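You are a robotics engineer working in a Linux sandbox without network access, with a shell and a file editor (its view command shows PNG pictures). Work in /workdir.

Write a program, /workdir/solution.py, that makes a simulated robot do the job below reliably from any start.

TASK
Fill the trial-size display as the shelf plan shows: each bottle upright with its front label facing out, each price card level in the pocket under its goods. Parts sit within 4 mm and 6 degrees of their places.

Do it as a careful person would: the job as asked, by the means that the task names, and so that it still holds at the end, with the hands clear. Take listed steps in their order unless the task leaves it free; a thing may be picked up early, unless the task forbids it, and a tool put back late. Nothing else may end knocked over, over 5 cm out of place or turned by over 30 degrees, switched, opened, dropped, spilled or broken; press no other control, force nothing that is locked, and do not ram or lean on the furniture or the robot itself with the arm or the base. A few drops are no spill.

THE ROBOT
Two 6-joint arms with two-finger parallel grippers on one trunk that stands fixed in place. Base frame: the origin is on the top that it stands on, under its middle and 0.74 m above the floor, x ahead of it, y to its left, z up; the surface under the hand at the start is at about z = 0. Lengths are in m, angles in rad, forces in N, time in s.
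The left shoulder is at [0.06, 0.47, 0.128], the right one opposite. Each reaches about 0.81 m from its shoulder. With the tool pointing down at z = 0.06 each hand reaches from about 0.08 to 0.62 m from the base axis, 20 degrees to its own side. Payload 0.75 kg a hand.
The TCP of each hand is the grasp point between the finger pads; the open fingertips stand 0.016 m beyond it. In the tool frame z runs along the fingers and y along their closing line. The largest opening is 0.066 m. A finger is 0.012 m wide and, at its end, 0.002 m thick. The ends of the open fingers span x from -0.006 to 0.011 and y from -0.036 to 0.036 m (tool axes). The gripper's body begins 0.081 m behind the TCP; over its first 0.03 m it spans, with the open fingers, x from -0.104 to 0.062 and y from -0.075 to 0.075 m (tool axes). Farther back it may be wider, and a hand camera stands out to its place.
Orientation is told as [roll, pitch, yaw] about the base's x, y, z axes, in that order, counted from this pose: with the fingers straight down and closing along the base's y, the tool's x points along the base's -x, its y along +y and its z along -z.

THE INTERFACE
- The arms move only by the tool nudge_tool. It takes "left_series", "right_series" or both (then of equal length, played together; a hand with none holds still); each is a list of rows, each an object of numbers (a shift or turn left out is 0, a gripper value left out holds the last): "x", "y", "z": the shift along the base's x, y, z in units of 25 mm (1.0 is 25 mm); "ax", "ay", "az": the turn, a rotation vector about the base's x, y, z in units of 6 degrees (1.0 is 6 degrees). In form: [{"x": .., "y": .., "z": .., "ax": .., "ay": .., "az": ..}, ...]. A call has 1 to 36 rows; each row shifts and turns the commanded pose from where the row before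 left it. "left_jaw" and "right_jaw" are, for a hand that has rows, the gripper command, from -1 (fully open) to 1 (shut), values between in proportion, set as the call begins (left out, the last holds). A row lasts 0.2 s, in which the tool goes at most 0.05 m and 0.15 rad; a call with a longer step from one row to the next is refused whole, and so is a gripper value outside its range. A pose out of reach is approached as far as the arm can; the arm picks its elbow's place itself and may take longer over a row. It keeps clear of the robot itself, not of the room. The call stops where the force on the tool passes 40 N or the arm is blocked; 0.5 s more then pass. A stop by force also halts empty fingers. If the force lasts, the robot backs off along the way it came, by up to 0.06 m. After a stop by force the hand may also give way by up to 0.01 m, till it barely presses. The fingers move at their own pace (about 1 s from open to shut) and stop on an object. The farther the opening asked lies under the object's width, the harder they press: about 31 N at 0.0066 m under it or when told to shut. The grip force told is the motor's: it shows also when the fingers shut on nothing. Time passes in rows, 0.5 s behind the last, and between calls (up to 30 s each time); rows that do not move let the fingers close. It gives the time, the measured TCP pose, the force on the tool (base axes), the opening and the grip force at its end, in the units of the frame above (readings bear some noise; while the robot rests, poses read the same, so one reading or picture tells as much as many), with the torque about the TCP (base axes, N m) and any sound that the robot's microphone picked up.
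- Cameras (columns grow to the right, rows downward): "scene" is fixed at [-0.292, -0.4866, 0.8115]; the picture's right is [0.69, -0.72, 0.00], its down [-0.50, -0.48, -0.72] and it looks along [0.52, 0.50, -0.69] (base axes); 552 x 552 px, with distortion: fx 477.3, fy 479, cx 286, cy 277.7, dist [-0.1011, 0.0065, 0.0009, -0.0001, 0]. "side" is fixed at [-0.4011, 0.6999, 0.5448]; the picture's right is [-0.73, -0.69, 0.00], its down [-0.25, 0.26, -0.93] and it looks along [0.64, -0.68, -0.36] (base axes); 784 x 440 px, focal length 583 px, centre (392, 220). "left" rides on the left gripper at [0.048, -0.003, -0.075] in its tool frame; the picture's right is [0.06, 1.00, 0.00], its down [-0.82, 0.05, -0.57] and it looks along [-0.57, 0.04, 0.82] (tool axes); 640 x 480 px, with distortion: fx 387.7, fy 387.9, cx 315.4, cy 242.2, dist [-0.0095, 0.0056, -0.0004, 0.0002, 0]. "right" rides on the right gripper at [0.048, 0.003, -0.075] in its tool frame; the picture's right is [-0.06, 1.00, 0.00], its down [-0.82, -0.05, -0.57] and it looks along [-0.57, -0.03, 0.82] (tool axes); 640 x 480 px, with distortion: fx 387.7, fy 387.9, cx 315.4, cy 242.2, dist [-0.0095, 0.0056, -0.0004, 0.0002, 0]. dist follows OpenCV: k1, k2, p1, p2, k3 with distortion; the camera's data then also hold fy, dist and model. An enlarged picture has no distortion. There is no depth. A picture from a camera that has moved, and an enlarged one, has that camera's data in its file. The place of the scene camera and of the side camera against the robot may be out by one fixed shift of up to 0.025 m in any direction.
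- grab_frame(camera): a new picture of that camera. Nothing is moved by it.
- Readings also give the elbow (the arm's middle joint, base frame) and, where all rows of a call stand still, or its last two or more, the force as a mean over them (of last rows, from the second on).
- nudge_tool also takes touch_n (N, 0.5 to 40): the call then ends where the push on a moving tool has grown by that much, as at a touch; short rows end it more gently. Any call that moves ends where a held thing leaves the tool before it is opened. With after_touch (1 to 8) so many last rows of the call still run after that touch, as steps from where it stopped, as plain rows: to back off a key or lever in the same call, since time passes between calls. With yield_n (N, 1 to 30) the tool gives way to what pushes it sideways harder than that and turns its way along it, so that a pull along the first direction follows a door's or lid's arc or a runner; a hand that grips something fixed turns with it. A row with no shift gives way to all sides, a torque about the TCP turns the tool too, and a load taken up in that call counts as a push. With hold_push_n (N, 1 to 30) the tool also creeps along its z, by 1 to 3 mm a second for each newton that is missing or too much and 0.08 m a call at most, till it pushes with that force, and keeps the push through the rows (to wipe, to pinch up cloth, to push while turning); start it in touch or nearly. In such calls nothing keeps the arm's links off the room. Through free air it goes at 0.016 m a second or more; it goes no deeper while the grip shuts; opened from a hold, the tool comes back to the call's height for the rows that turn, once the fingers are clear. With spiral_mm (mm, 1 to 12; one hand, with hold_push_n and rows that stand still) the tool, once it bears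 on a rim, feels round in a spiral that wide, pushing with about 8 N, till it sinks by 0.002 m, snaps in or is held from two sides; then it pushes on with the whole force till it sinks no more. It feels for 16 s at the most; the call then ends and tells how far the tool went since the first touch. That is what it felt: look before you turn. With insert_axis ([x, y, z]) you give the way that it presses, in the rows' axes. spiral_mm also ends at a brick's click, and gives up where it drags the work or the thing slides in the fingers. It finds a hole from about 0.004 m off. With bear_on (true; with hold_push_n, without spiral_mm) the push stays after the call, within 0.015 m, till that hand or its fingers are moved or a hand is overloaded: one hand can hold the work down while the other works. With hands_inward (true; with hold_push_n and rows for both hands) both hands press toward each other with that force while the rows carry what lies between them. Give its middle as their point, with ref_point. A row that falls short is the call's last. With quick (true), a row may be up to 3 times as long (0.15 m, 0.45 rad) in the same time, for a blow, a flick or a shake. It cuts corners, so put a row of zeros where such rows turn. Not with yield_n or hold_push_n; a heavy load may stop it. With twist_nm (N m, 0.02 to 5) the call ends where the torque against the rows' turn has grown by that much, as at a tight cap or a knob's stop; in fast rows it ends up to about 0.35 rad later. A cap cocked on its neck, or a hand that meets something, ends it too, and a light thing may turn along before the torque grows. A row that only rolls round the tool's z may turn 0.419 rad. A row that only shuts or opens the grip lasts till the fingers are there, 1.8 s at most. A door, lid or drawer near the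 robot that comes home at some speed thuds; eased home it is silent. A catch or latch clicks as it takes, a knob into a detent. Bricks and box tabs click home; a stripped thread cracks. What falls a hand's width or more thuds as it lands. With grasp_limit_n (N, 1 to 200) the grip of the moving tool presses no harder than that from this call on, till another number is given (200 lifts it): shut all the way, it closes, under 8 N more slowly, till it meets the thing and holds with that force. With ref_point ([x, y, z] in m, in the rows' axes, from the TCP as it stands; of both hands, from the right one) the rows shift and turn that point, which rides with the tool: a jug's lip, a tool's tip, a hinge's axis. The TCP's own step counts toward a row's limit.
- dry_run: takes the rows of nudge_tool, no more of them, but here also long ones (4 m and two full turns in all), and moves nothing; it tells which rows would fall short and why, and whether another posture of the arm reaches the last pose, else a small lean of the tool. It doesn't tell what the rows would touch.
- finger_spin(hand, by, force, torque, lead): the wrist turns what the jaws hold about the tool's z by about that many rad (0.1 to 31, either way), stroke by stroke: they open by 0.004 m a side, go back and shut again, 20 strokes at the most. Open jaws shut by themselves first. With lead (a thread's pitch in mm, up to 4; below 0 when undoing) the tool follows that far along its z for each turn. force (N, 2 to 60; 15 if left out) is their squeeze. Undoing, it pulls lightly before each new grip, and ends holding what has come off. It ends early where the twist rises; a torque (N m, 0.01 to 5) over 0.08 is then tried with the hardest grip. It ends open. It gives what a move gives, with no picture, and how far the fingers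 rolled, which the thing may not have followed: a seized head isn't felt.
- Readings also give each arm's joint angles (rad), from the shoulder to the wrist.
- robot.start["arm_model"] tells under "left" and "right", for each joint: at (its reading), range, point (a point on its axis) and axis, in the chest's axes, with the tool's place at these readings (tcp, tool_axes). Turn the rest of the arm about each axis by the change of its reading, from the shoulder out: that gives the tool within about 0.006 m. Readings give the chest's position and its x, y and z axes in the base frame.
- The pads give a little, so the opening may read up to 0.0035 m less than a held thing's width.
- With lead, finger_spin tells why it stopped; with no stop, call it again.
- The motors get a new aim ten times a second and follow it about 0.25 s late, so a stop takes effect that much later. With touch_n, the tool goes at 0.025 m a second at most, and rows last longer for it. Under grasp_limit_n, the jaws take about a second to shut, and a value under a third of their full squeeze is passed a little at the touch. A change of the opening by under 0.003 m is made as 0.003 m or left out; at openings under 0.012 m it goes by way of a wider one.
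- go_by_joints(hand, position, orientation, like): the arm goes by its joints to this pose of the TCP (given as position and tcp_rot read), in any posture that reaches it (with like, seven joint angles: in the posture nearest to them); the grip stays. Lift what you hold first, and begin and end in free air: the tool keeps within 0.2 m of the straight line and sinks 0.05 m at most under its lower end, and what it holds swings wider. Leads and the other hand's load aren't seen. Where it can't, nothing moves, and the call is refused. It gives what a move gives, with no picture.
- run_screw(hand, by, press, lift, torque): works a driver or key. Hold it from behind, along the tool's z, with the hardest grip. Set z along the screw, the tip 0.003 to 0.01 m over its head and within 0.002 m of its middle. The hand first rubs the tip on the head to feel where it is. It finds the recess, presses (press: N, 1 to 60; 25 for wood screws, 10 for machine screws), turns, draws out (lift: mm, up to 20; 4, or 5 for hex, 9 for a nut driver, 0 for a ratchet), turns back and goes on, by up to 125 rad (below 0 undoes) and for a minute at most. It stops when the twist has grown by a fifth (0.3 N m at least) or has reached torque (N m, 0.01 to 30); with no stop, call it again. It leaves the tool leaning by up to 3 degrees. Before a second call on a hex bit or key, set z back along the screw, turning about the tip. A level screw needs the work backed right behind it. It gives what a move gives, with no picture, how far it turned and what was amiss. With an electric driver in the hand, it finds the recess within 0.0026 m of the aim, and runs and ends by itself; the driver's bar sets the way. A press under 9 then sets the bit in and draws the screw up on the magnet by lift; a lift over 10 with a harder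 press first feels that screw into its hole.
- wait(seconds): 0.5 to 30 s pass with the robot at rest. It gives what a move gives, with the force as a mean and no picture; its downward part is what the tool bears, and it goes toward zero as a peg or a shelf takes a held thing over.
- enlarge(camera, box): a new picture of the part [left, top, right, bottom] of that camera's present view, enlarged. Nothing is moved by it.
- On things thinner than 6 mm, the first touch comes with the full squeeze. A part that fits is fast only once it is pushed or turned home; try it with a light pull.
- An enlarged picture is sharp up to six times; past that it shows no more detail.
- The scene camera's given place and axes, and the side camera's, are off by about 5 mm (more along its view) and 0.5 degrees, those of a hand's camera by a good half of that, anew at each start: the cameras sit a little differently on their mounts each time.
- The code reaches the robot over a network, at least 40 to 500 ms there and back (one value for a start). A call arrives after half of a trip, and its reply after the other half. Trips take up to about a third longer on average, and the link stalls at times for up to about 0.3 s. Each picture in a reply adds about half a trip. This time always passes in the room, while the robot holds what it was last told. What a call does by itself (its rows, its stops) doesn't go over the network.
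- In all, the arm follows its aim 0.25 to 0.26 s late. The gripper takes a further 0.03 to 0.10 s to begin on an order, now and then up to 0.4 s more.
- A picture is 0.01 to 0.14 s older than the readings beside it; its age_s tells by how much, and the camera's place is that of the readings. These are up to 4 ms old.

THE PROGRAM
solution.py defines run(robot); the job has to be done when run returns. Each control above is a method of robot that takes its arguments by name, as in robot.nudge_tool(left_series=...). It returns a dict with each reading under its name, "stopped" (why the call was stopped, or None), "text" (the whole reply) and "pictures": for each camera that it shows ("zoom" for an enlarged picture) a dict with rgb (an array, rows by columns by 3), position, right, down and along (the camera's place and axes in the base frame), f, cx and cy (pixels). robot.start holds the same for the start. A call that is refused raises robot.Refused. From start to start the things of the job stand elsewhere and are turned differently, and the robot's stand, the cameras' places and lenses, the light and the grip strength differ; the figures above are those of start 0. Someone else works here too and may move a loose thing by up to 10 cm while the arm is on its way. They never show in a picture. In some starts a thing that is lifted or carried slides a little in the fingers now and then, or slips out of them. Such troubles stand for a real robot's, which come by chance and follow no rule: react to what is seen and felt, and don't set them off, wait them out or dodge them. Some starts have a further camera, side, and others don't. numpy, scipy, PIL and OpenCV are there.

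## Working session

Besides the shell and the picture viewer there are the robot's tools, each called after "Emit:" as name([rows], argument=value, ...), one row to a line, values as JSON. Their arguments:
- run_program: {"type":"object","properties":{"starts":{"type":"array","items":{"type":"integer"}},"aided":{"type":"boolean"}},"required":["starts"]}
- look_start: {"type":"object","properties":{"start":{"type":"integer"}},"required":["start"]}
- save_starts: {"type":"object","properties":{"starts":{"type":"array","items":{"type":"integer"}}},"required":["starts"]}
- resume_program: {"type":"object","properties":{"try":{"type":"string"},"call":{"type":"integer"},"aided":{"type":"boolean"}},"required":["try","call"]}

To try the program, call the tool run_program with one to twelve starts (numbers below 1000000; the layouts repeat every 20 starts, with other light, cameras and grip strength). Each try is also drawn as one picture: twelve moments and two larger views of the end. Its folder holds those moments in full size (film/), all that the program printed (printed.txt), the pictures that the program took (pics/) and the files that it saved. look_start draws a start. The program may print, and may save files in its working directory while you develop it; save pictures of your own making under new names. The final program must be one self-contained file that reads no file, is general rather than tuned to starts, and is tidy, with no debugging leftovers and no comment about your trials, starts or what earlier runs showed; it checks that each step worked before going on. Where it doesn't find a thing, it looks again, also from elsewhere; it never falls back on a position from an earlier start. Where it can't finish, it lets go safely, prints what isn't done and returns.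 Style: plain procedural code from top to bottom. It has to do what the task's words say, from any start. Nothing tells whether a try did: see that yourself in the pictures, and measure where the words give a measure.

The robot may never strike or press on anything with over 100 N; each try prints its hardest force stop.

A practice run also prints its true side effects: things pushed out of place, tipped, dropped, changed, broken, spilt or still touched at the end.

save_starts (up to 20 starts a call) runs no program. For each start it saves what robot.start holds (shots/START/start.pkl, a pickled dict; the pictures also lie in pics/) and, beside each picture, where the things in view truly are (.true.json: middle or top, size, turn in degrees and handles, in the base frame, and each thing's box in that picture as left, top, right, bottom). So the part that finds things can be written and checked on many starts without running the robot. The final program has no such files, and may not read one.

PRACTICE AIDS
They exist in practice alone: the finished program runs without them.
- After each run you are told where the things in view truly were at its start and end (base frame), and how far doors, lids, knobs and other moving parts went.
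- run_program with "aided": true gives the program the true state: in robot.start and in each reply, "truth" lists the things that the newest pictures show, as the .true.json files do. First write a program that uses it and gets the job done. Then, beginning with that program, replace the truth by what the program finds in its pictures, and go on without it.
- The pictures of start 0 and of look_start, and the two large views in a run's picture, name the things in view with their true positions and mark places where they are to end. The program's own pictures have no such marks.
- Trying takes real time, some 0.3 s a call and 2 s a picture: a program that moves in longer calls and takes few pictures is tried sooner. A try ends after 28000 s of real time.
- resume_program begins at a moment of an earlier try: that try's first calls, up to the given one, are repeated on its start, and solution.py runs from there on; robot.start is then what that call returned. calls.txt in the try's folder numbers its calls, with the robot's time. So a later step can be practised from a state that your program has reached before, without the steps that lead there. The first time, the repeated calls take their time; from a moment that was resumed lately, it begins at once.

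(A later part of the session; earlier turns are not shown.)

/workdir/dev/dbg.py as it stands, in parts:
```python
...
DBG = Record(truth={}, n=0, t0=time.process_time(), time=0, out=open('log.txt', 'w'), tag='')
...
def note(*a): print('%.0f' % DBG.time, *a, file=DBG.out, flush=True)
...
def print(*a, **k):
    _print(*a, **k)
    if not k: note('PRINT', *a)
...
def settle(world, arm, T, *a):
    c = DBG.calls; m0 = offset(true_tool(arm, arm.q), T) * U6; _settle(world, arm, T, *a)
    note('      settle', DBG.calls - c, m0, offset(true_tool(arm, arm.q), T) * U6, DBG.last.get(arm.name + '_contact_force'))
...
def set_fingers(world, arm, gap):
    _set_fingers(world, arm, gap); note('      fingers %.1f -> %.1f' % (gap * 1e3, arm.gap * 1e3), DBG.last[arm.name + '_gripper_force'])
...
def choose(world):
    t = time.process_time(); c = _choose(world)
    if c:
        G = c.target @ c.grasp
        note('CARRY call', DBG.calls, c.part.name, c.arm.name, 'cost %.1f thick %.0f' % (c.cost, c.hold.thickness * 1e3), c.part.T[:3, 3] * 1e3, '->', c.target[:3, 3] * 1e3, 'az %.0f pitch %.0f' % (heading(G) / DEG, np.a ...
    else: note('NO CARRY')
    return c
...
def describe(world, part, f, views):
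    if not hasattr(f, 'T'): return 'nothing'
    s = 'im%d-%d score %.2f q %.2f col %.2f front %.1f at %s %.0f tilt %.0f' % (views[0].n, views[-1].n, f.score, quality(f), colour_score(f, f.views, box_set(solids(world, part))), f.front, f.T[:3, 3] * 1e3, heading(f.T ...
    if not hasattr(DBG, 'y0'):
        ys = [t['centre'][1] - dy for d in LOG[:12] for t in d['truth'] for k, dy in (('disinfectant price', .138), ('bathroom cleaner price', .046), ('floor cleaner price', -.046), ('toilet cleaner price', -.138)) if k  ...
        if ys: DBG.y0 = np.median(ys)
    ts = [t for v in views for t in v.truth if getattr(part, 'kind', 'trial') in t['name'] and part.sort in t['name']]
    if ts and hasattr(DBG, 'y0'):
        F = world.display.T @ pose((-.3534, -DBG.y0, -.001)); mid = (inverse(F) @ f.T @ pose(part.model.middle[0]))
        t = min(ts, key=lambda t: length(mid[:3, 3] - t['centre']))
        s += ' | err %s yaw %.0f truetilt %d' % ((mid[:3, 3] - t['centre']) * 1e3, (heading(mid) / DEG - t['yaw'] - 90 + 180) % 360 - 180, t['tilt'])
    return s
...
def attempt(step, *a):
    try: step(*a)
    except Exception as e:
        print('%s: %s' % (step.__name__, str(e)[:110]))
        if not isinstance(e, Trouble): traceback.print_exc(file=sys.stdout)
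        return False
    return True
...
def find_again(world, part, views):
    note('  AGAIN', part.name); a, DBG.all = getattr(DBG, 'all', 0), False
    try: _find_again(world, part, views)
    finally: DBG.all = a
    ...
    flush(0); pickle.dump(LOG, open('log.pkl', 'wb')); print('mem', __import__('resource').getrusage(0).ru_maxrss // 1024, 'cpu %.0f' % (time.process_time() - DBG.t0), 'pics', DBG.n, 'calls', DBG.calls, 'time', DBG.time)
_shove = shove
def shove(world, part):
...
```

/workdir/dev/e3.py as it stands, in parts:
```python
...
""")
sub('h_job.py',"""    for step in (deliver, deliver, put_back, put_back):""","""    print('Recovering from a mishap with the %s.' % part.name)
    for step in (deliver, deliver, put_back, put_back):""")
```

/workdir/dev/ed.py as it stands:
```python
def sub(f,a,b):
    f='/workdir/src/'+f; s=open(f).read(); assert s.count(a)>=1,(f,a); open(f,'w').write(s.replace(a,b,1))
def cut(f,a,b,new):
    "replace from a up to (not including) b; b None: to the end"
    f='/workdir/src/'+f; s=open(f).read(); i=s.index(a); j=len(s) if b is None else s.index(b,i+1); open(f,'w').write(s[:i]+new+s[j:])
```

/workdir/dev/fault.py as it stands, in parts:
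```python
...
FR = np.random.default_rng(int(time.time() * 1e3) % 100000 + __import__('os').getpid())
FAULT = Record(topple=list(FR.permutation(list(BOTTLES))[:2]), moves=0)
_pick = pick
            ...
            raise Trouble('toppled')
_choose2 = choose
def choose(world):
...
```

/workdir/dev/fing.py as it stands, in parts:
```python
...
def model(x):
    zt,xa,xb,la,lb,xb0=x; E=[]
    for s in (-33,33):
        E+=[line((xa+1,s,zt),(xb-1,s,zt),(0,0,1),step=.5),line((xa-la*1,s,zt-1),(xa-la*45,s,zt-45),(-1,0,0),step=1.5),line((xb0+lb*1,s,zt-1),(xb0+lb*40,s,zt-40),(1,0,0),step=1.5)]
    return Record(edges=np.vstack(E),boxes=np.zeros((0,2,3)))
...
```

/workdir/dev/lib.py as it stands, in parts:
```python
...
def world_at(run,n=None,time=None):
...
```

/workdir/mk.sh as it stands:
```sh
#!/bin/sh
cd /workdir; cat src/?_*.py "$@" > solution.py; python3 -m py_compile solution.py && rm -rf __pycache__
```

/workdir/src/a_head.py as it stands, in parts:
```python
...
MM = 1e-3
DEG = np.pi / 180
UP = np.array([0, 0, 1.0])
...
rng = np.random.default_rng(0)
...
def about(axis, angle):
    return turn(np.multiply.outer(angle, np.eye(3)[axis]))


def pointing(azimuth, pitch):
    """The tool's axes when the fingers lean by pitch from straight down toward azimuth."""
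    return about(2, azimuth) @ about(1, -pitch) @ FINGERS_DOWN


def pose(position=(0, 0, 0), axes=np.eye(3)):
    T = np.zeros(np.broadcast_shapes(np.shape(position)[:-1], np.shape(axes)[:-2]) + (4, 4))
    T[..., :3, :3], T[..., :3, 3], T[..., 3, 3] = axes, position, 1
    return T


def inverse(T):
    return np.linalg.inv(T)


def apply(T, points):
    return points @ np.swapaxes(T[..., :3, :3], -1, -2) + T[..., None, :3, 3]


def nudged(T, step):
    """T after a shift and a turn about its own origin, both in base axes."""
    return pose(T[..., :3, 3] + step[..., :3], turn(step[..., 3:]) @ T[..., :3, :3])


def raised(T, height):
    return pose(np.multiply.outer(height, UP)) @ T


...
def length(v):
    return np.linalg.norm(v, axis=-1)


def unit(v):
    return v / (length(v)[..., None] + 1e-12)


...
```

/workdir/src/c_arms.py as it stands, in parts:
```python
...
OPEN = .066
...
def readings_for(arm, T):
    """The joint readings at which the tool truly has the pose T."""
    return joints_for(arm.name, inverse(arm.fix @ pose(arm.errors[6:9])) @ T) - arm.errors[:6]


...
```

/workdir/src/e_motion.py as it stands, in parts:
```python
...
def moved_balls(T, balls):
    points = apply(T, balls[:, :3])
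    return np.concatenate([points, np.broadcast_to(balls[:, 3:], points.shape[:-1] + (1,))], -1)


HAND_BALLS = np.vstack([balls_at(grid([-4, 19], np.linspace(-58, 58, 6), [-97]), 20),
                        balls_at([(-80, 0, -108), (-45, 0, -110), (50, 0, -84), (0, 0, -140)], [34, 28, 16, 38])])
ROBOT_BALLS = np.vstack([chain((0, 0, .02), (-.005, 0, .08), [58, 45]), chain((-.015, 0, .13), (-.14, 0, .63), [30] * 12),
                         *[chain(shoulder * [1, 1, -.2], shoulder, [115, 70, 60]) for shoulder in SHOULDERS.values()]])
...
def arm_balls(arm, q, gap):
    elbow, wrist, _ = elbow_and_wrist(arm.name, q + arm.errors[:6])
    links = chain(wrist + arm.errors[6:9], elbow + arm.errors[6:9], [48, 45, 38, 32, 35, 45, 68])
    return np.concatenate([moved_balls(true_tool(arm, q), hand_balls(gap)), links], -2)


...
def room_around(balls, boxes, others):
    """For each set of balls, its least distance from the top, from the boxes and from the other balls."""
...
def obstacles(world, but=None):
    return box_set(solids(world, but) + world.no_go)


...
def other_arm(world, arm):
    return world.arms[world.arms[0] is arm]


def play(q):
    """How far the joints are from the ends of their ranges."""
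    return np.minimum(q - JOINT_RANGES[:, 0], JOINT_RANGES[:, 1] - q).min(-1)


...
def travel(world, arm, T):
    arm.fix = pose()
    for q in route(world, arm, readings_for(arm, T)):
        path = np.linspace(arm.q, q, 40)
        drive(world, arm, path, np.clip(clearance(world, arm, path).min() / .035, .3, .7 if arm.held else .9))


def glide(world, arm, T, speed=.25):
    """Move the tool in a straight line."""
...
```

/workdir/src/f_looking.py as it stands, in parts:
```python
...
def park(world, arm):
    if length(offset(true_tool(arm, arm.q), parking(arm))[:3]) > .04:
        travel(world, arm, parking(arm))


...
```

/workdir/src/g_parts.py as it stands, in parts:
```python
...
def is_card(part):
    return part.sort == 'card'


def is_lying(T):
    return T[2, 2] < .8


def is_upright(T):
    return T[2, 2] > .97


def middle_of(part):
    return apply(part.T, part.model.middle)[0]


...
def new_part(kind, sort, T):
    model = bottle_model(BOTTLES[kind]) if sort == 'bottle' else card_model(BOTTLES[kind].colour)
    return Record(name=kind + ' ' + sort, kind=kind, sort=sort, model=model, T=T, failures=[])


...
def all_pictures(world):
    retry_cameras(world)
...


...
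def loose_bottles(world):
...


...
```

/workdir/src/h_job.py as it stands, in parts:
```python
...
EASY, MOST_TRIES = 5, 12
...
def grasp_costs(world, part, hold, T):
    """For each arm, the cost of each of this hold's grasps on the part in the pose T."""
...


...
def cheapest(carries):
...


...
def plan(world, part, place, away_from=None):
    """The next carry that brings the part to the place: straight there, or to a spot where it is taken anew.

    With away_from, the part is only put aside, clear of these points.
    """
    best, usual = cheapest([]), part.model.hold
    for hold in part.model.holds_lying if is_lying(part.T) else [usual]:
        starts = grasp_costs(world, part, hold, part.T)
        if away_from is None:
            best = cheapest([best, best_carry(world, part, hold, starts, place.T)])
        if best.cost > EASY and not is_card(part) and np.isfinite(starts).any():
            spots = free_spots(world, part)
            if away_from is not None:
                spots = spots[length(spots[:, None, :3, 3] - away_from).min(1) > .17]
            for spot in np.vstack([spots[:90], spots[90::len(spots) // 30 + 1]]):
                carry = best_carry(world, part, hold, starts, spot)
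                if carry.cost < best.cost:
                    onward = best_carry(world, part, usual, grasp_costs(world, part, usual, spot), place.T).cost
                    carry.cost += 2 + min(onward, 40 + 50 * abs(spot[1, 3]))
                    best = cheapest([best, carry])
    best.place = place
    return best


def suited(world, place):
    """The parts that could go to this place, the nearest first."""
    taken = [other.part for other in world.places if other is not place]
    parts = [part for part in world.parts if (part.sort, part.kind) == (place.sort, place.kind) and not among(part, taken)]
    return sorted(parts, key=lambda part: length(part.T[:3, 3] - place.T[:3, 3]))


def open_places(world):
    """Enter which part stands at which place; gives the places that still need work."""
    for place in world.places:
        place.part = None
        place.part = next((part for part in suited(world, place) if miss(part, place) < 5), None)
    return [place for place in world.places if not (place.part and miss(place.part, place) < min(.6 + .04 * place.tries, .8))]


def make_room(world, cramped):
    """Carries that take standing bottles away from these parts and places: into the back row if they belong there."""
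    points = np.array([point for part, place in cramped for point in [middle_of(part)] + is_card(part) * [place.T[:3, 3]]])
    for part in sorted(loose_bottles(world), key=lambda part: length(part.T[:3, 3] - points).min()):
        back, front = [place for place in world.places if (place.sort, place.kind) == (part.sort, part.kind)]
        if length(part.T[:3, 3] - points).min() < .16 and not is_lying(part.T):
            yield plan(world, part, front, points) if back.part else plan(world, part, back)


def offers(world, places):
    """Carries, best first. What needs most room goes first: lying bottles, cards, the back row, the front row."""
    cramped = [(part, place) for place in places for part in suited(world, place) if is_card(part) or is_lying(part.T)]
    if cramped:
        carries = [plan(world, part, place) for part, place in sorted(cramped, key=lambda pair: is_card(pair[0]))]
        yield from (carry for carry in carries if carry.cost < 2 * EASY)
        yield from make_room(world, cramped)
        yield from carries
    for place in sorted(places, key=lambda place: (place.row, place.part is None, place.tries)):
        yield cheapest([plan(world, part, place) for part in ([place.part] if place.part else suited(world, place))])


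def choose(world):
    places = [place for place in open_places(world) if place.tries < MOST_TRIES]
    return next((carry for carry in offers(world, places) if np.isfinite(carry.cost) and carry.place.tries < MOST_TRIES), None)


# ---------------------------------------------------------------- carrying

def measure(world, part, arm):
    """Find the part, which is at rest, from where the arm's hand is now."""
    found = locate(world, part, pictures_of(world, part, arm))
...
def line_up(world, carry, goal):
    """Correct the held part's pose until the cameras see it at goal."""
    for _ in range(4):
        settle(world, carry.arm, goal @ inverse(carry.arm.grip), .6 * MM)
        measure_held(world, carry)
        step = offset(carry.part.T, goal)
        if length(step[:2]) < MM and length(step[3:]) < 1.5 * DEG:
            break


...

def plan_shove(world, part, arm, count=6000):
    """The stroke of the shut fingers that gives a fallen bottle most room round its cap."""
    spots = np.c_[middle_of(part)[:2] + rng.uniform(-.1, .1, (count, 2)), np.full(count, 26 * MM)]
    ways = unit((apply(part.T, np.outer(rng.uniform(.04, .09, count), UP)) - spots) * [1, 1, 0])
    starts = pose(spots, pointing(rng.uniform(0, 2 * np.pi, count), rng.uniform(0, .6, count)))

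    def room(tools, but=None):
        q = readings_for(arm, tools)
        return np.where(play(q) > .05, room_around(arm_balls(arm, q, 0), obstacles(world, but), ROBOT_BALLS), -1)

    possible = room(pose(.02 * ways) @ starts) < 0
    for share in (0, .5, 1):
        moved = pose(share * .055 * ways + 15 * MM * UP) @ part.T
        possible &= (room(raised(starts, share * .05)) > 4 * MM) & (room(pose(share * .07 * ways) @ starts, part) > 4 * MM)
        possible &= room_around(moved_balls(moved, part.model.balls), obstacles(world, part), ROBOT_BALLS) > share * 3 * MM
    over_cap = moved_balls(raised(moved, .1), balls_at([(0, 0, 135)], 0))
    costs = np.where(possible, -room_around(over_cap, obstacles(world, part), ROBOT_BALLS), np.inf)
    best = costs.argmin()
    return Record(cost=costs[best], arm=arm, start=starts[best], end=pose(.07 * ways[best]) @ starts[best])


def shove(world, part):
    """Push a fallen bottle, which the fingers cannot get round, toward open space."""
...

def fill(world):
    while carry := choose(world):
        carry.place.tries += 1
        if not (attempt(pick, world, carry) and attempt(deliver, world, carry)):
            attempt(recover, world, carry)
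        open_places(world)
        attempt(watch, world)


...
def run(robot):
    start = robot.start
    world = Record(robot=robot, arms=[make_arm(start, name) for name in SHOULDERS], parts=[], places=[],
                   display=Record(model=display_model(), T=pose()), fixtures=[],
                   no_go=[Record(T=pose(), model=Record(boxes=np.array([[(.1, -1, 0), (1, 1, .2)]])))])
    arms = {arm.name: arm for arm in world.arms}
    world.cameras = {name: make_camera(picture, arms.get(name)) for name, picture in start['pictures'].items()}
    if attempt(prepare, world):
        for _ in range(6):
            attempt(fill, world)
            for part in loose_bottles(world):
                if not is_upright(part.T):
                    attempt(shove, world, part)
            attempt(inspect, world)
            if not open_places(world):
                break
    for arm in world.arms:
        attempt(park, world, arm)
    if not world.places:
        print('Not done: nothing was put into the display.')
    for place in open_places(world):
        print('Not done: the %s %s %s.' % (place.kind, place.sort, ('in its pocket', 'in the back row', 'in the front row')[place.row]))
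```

```bash
cd /workdir/dev; python3 - <<'E'
from ed import *
cut('h_job.py',"def plan_shove(","def fill(world):",'''def shove(world, stroke):
    arm, part = stroke.arm, stroke.part
    park(world, other_arm(world, arm))
    set_fingers(world, arm, 0)
    travel(world, arm, raised(stroke.start, .05))
    settle(world, arm, raised(stroke.start, .05), 2 * MM)
    measure(world, part, arm)
    settle(world, arm, stroke.start, 2 * MM)
    glide(world, arm, stroke.end, .12)
    glide(world, arm, raised(stroke.end, .05))
    park(world, arm)
    set_fingers(world, arm, OPEN)
    find_again(world, part, all_pictures(world))


''')
sub('h_job.py',"def suited(world, place):",'''def plan_shove(world, part, place, arm, count=15000):
    """The stroke of the shut fingers that slides and turns a fallen bottle so that the hand gets most room at its cap."""
    spots = np.c_[middle_of(part)[:2] + rng.uniform(-.11, .11, (count, 2)), np.full(count, 26 * MM)]
    ways = unit((apply(part.T, np.outer(rng.uniform(.01, .11, count), UP)) - spots) * [1, 1, 0])
    starts = pose(spots, pointing(rng.uniform(0, 2 * np.pi, count), rng.uniform(0, .7, count)))
    levers = np.cross(spots - middle_of(part), ways) * UP
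    steps = .05 * np.c_[ways * .04 ** 2, levers] / (.04 ** 2 + levers[:, 2:] ** 2)

    def room(tools, but=None):
        q = readings_for(arm, tools)
        return np.where(play(q) > .05, room_around(arm_balls(arm, q, 0), obstacles(world, but), ROBOT_BALLS), -1)

    possible, middle = room(pose(.02 * ways) @ starts) < 0, pose(part.model.middle[0])
    for share in (0, .5, 1):
        moved = nudged(part.T @ middle, share * steps) @ inverse(middle)
        possible &= (room(raised(starts, share * .05)) > 3 * MM) & (room(pose(share * .065 * ways) @ starts, part) > 3 * MM)
        possible &= room_around(moved_balls(raised(moved, .015), part.model.balls), obstacles(world, part), ROBOT_BALLS) > -2 * MM
    if not possible.any():
        return cheapest([])
    starts, ways, grasps = starts[possible], ways[possible], part.model.holds_lying[0].grasps
    grasps = grasps[np.argsort(abs((part.T @ grasps)[:, 2, 1]) + (part.T @ grasps)[:, 2, 2] / 4)[:12]]
    rooms = room_around(moved_balls(moved[possible, None] @ grasps, HAND_BALLS), obstacles(world, part), ROBOT_BALLS).mean(1)
    best = rooms.argmax()
    return Record(steps=[shove], cost=-rooms[best], arm=arm, part=part, place=place, grasp=inverse(part.T) @ starts[best],
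                  start=starts[best], end=pose(.065 * ways[best]) @ starts[best])


def suited(world, place):''')
sub('h_job.py',"    best.place = place\n","    best.place, best.steps = place, [pick, deliver]\n")
cut('h_job.py',"def offers(","# ---------------------------------------------------------------- carrying",'''def offers(world, places):
    """Moves, best first. What needs most room goes first: fallen bottles, cards, the back row, the front row."""
    cramped = [(part, place) for place in places for part in suited(world, place) if is_card(part) or not is_upright(part.T)]
    if cramped:
        carries = [plan(world, part, place) for part, place in sorted(cramped, key=lambda pair: is_card(pair[0]))]
        yield from (carry for carry in carries if carry.cost < 2 * EASY)
        yield from make_room(world, cramped)
        yield from carries
        for part, place in cramped:
            if not is_card(part) and place.tries < MOST_TRIES / 2:
                yield cheapest([plan_shove(world, part, place, arm) for arm in world.arms])
    for place in sorted(places, key=lambda place: (place.row, place.part is None, place.tries)):
        yield cheapest([plan(world, part, place) for part in ([place.part] if place.part else suited(world, place))])


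def choose(world):
    places = [place for place in open_places(world) if place.tries < MOST_TRIES]
    return next((move for move in offers(world, places) if np.isfinite(move.cost) and move.place.tries < MOST_TRIES), None)


''')
sub('h_job.py',"if length(part.T[:3, 3] - points).min() < .16 and not is_lying(part.T):","if length(part.T[:3, 3] - points).min() < .16 and is_upright(part.T):")
cut('h_job.py',"    while carry := choose(world):","        open_places(world)\n        attempt(watch","""    while move := choose(world):
        move.place.tries += 1
        if not all(attempt(step, world, move) for step in move.steps):
            attempt(recover, world, move)
""")
sub('h_job.py',"""        for _ in range(6):
            attempt(fill, world)
            for part in loose_bottles(world):
                if not is_upright(part.T):
                    attempt(shove, world, part)
""","""        for _ in range(4):
            attempt(fill, world)
""")
E
python3 - <<'E'
s=open('dbg.py').read()
s=s[:s.index('_shove = shove')]
s=s.replace("    if c:\n        G = c.target","    if c and hasattr(c, 'start'): note('SHOVE call', DBG.calls, c.part.name, c.arm.name, c.cost, middle_of(c.part) * 1e3, c.start[:3, 3] * 1e3, c.end[:3, 3] * 1e3)\n    elif c:\n        G = c.target")
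open('dbg.py','w').write(s)
s=open('fault.py').read()
s=s[:s.index('_choose2 = choose')]
open('fault.py','w').write(s)
E
cat > p2.py <<'E'
from lib import *
import time
for run,n,kind in (('022_start138',420,'floor'),('022_start142',395,'toilet'),('022_start138',420,'bath'),('024_start154',-2003,'floor'),('024_start154',-2144,'floor'),('024_start154',-900,'floor')):
    w=world_at(run,n=n) if n>0 else world_at(run,time=-n)
    if kind=='bath':
        p=new_part('bathroom cleaner','bottle',pose((.2374,-.0187,.0245),about(2,85*DEG)@about(1,np.pi/2)@about(2,np.pi/2))@pose((0,0,-.073))); w.parts.append(p)
    p=[p for p in w.parts if kind in p.name and is_lying(p.T)][0]
    for k in range(5):
        t=time.time(); s=cheapest([plan_shove(w,p,None,a) for a in w.arms])
        if not np.isfinite(s.cost): print('none'); break
        print(run,p.name,middle_of(p)[:2]*1e3,p.T[:2,2],'cost %.3f'%s.cost,s.arm.name,s.start[:2,3]*1e3,(s.end-s.start)[:2,3]*1e3,'%.1fs'%(time.time()-t))
        way=unit((s.end-s.start)[:3,3]); lev=np.cross(s.start[:3,3]-middle_of(p),way)*UP; m=pose(p.model.middle[0])
        p.T=nudged(p.T@m,.045*np.r_[way*.04**2,lev]/(.04**2+lev[2]**2))@inverse(m)
        c=min(x.min() for h in p.model.holds_lying for x in grasp_costs(w,p,h,p.T)); print('   grasp',c)
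        if np.isfinite(c): break
E
python3 p2.py
```

```text
022_start138 floor cleaner bottle [428.6  327.38] [ 1.   -0.07] cost -0.013 left [468.78 367.8 ] [-60.9  -22.72] 6.3s
   grasp 3.0763687635482775
022_start142 toilet cleaner bottle [ 377.35 -313.25] [ 0.57 -0.82] cost 0.011 right [ 453.   -323.12] [-56.7   31.79] 6.7s
   grasp inf
022_start142 toilet cleaner bottle [ 351.25 -298.61] [ 0.91 -0.42] cost -0.034 right [ 352.67 -372.07] [ 9.15 64.35] 7.1s
   grasp 0.9798754441539402
022_start138 bathroom cleaner bottle [237.4  -18.75] [0.09 1.  ] cost -0.011 left [217.89  77.06] [  5.96 -64.73] 6.9s
   grasp 3.0958400348158657
024_start154 floor cleaner bottle [387.98 322.03] [1.   0.04] cost 0.009 left [484.07 338.2 ] [-64.49  -8.12] 7.4s
   grasp inf
024_start154 floor cleaner bottle [343.78 316.47] [0.99 0.15] cost -0.001 left [435.46 318.15] [-64.98   1.48] 6.9s
   grasp inf
024_start154 floor cleaner bottle [299.19 317.48] [0.97 0.25] cost -0.061 left [368.73 286.84] [-48.7   43.05] 6.1s
   grasp 0.8007060415794887
024_start154 floor cleaner bottle [359.1  307.79] [ 1.   -0.09] cost 0.013 left [452.83 314.25] [-64.99  -0.82] 5.9s
   grasp inf
024_start154 floor cleaner bottle [314.88 307.23] [1.   0.05] cost -0.002 left [408.38 301.47] [-64.57   7.42] 6.9s
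   grasp inf
024_start154 floor cleaner bottle [270.85 312.29] [0.98 0.19] cost -0.054 left [345.3  288.59] [-56.19  32.67] 6.9s
   grasp 1.0237463006012189
none
```

```bash
cd /workdir; grep -B7 -A3 "PRINT.*out of" runs/024_start157/log.txt runs/024_start136/log.txt -h | sed 's/ sd \[[^]]*\]//; s/cleaner //; s/  */ /g; s/\[ /[/g; s/truetilt/tt/' | cut -c1-260; grep -h "out of reach" runs/024_start157/log.txt | grep STOP | cut -c1-700
```

```text
112 locate disinfectant bottle im1-8 score 0.81 q 0.68 col 0.52 front 2.7 at [253.8 489.7 22.2] -119 tilt 90 | err [-0. 1. -0.3] yaw 0 tt 90 moved [0. -0. -0. 0.3 0.5 0. ] sc110/149 ri118/147 le92/151 si106/148 le62/126 le43/68 ri0/0 ri118/156
149 CARRY call 40 disinfectant bottle left cost 9.0 thick 45 [253.8 489.7 22.2] -> [387.4 216.3 71.2] az -15 pitch 68 cpu 0.8
162 fingers 66.0 -> 66.0 0.0
169 settle 0 [0. -0.1 0.3 0.1 0.2 -0.3] [0. -0.1 0.3 0.1 0.2 -0.3] [1.1, -3.0, -0.9]
171 locate disinfectant bottle im13-16 score 0.83 q 0.64 col 0.62 front 2.4 at [254.5 489.4 22.7] -120 tilt 90 | err [0.1 1.1 0.1] yaw -0 tt 90 moved [0.7 -0.2 0.5 0.3 0.4 -0.5] le74/115 sc51/104 ri71/89 si96/142
173 fingers 66.0 -> 66.0 0.1
174 STOP call 53 None [('left_contact_force', [0.2, -0.2, 3.4]), ('left_gripper_force', 0.0), ('left hand out of reach, approached as far as the arm can', "row 3 (row 3: the arm would meet the robot's body; short by 0.006 m and 0.0 rad)"), ('right_contact_forc
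174 PRINT pick: the left arm stopped: out of reach
174 PRINT Recovering from a mishap with the disinfectant bottle.
184 AGAIN disinfectant bottle
184 locate disinfectant bottle im17-20 score 0.82 q 0.70 col 0.55 front 1.3 at [253.7 489.9 22.8] -119 tilt 90 | err [-0.4 1.4 0.5] yaw -0 tt 90 moved [-0.8 0.5 0.1 -0.9 -1.3 0.3] sc107/147 ri74/95 le94/151 si106/147
187 watch fl 0.92/0.1 fl 0.79/0.2 to 0.79/0.2 to 0.70/0.1 ba 0.81/0.1 ba 0.81/0.2 di 0.88/0.2 di 0.82/0.1
187 CARRY call 67 disinfectant bottle left cost 9.3 thick 45 [253.7 489.9 22.8] -> [387.4 216.3 71.2] az 165 pitch -60 cpu 1.2
191 fingers 66.0 -> 66.0 0.1
201 settle 0 [1.1 0. 0.4 -0.1 -0.1 0.2] [1.1 0. 0.4 -0.1 -0.1 0.2] [2.2, -2.2, -2.4]
203 locate disinfectant bottle im25-28 score 0.87 q 0.67 col 0.64 front 2.0 at [254.5 489.9 22.8] -120 tilt 91 | err [0.3 1.4 -0. ] yaw -0 tt 90 moved [0.7 -0. -0.1 1.1 1. -0.1] le77/105 sc52/93 ri69/90 si94/140
205 fingers 66.0 -> 66.0 0.0
206 STOP call 78 None [('left_contact_force', [1.3, -2.4, 6.8]), ('left_gripper_force', 0.0), ('left hand out of reach, approached as far as the arm can', "row 4 (row 4: the arm would meet the robot's body; short by 0.007 m and 0.0 rad)"), ('right_contact_forc
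206 PRINT pick: the left arm stopped: out of reach
206 PRINT Recovering from a mishap with the disinfectant bottle.
220 AGAIN disinfectant bottle
220 locate disinfectant bottle im29-32 score 0.82 q 0.70 col 0.53 front 1.3 at [253.7 490. 22.8] -119 tilt 90 | err [-0.4 1.4 0.4] yaw -0 tt 90 moved [-0.8 0.1 -0. -0.9 -0.7 0.1] sc108/147 ri77/94 le93/149 si106/148
--
1351 settle 2 [-0. -0.2 2.2 -0.1 -0.1 -0.1] [0.1 -0.2 0.4 -0. -0. -0.1] [5.7, -1.7, 1.8]
1353 fingers 0.0 -> 23.2 24.5
1356 FAULT topple bathroom bottle 14.999999999999998
1362 fingers 66.0 -> 65.9 0.5
1365 PRINT pick: toppled
1365 PRINT Recovering from a mishap with the bathroom bottle.
1366 fingers 46.0 -> 45.9 0.0
1369 PRINT let_go: out of the left arm's reach
1392 AGAIN bathroom bottle
1392 find bathroom bottle True im284-287 score 0.80 q 0.64 col 0.35 front 0.8 at [484.2 229.1 17.5] 21 tilt 90 | err [1.5 1.2 1.1] yaw -0 tt 90 cpu 2.7
1392 locate bathroom bottle im284-287 score 0.80 q 0.64 col 0.35 front 0.8 at [484.2 229.1 17.5] 21 tilt 90 | err [1.5 1.2 1.1] yaw -0 tt 90 moved [28.9 -31.9 -7.3 31.8 72.9 39.2] sc147/210 ri0/0 le7/10 si49/91
--
1414 settle 2 [-0.5 -0. -3.7 0.3 0.4 -0.1] [-1.2 -0.3 -1.7 0.1 0.2 0.2] [-6.8, 2.8, -3.3]
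1415 locate bathroom bottle im292-294 score 0.85 q 0.66 col 0.34 front 2.4 at [482.8 227.3 16.4] 20 tilt 90 | err [0.2 -0.9 -0.1] yaw -1 tt 90 moved [-1.4 -1.8 -1.1 0.4 0.3 -0.3] le150/208 sc137/213 si56/95
1418 fingers 35.0 -> 34.9 0.0
1428 settle 5 [0.9 2.8 32.2 -0.3 -0.2 0.5] [-0.5 -0. 0.5 0.1 0.2 -0.2] [3.8, -0.6, 0.7]
1431 settle 1 [-0.5 -0. 22.5 0.1 0.2 -0.2] [0.2 0.1 0.7 0.1 0. -0.1] [8.0, -3.3, 0.6]
1437 settle 3 [0.2 0.1 3.7 0.1 0. -0.1] [0.4 0.4 0.4 0.1 0.2 0. ] [-9.8, 3.2, -1.0]
1438 fingers 0.0 -> 23.2 24.7
1438 PRINT pick: out of the left arm's reach
1438 PRINT Recovering from a mishap with the bathroom bottle.
1470 settle 5 [3.8 -1.6 4.5 -1.2 -0.3 0.9] [0. -0. 0.6 -0. -0.1 0.1] [-0.3, -0.7, -3.7]
1473 held1 bathroom bottle im295-297 score 0.81 q 0.62 col 0.39 front 1.0 at [183.4 -271.5 27.4] -60 tilt 1 | err [-0.3 -1.3 1.3] yaw -0 tt 1 moved [3.3 -1.7 -1.2 -0.4 -0.7 -0.2] le51/94 ri116/179 si105/159
174 STOP call 53 None [('left_contact_force', [0.2, -0.2, 3.4]), ('left_gripper_force', 0.0), ('left hand out of reach, approached as far as the arm can', "row 3 (row 3: the arm would meet the robot's body; short by 0.006 m and 0.0 rad)"), ('right_contact_force', [-1.0, 0.9, -0.1]), ('right_gripper_force', 0.0)]
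206 STOP call 78 None [('left_contact_force', [1.3, -2.4, 6.8]), ('left_gripper_force', 0.0), ('left hand out of reach, approached as far as the arm can', "row 4 (row 4: the arm would meet the robot's body; short by 0.007 m and 0.0 rad)"), ('right_contact_force', [-0.5, 1.0, -0.1]), ('right_gripper_force', 0.2)]
```

```bash
cd /workdir; sed -i 's/permutation(list(BOTTLES))\[:2\]), moves=0/permutation(list(BOTTLES))[:3]), moves=0/' dev/fault.py; ./mk.sh dev/dbg.py dev/fault.py; rm -rf runs/00*/im* runs/01[0-4]*/im*
```

```text
(no output)
```

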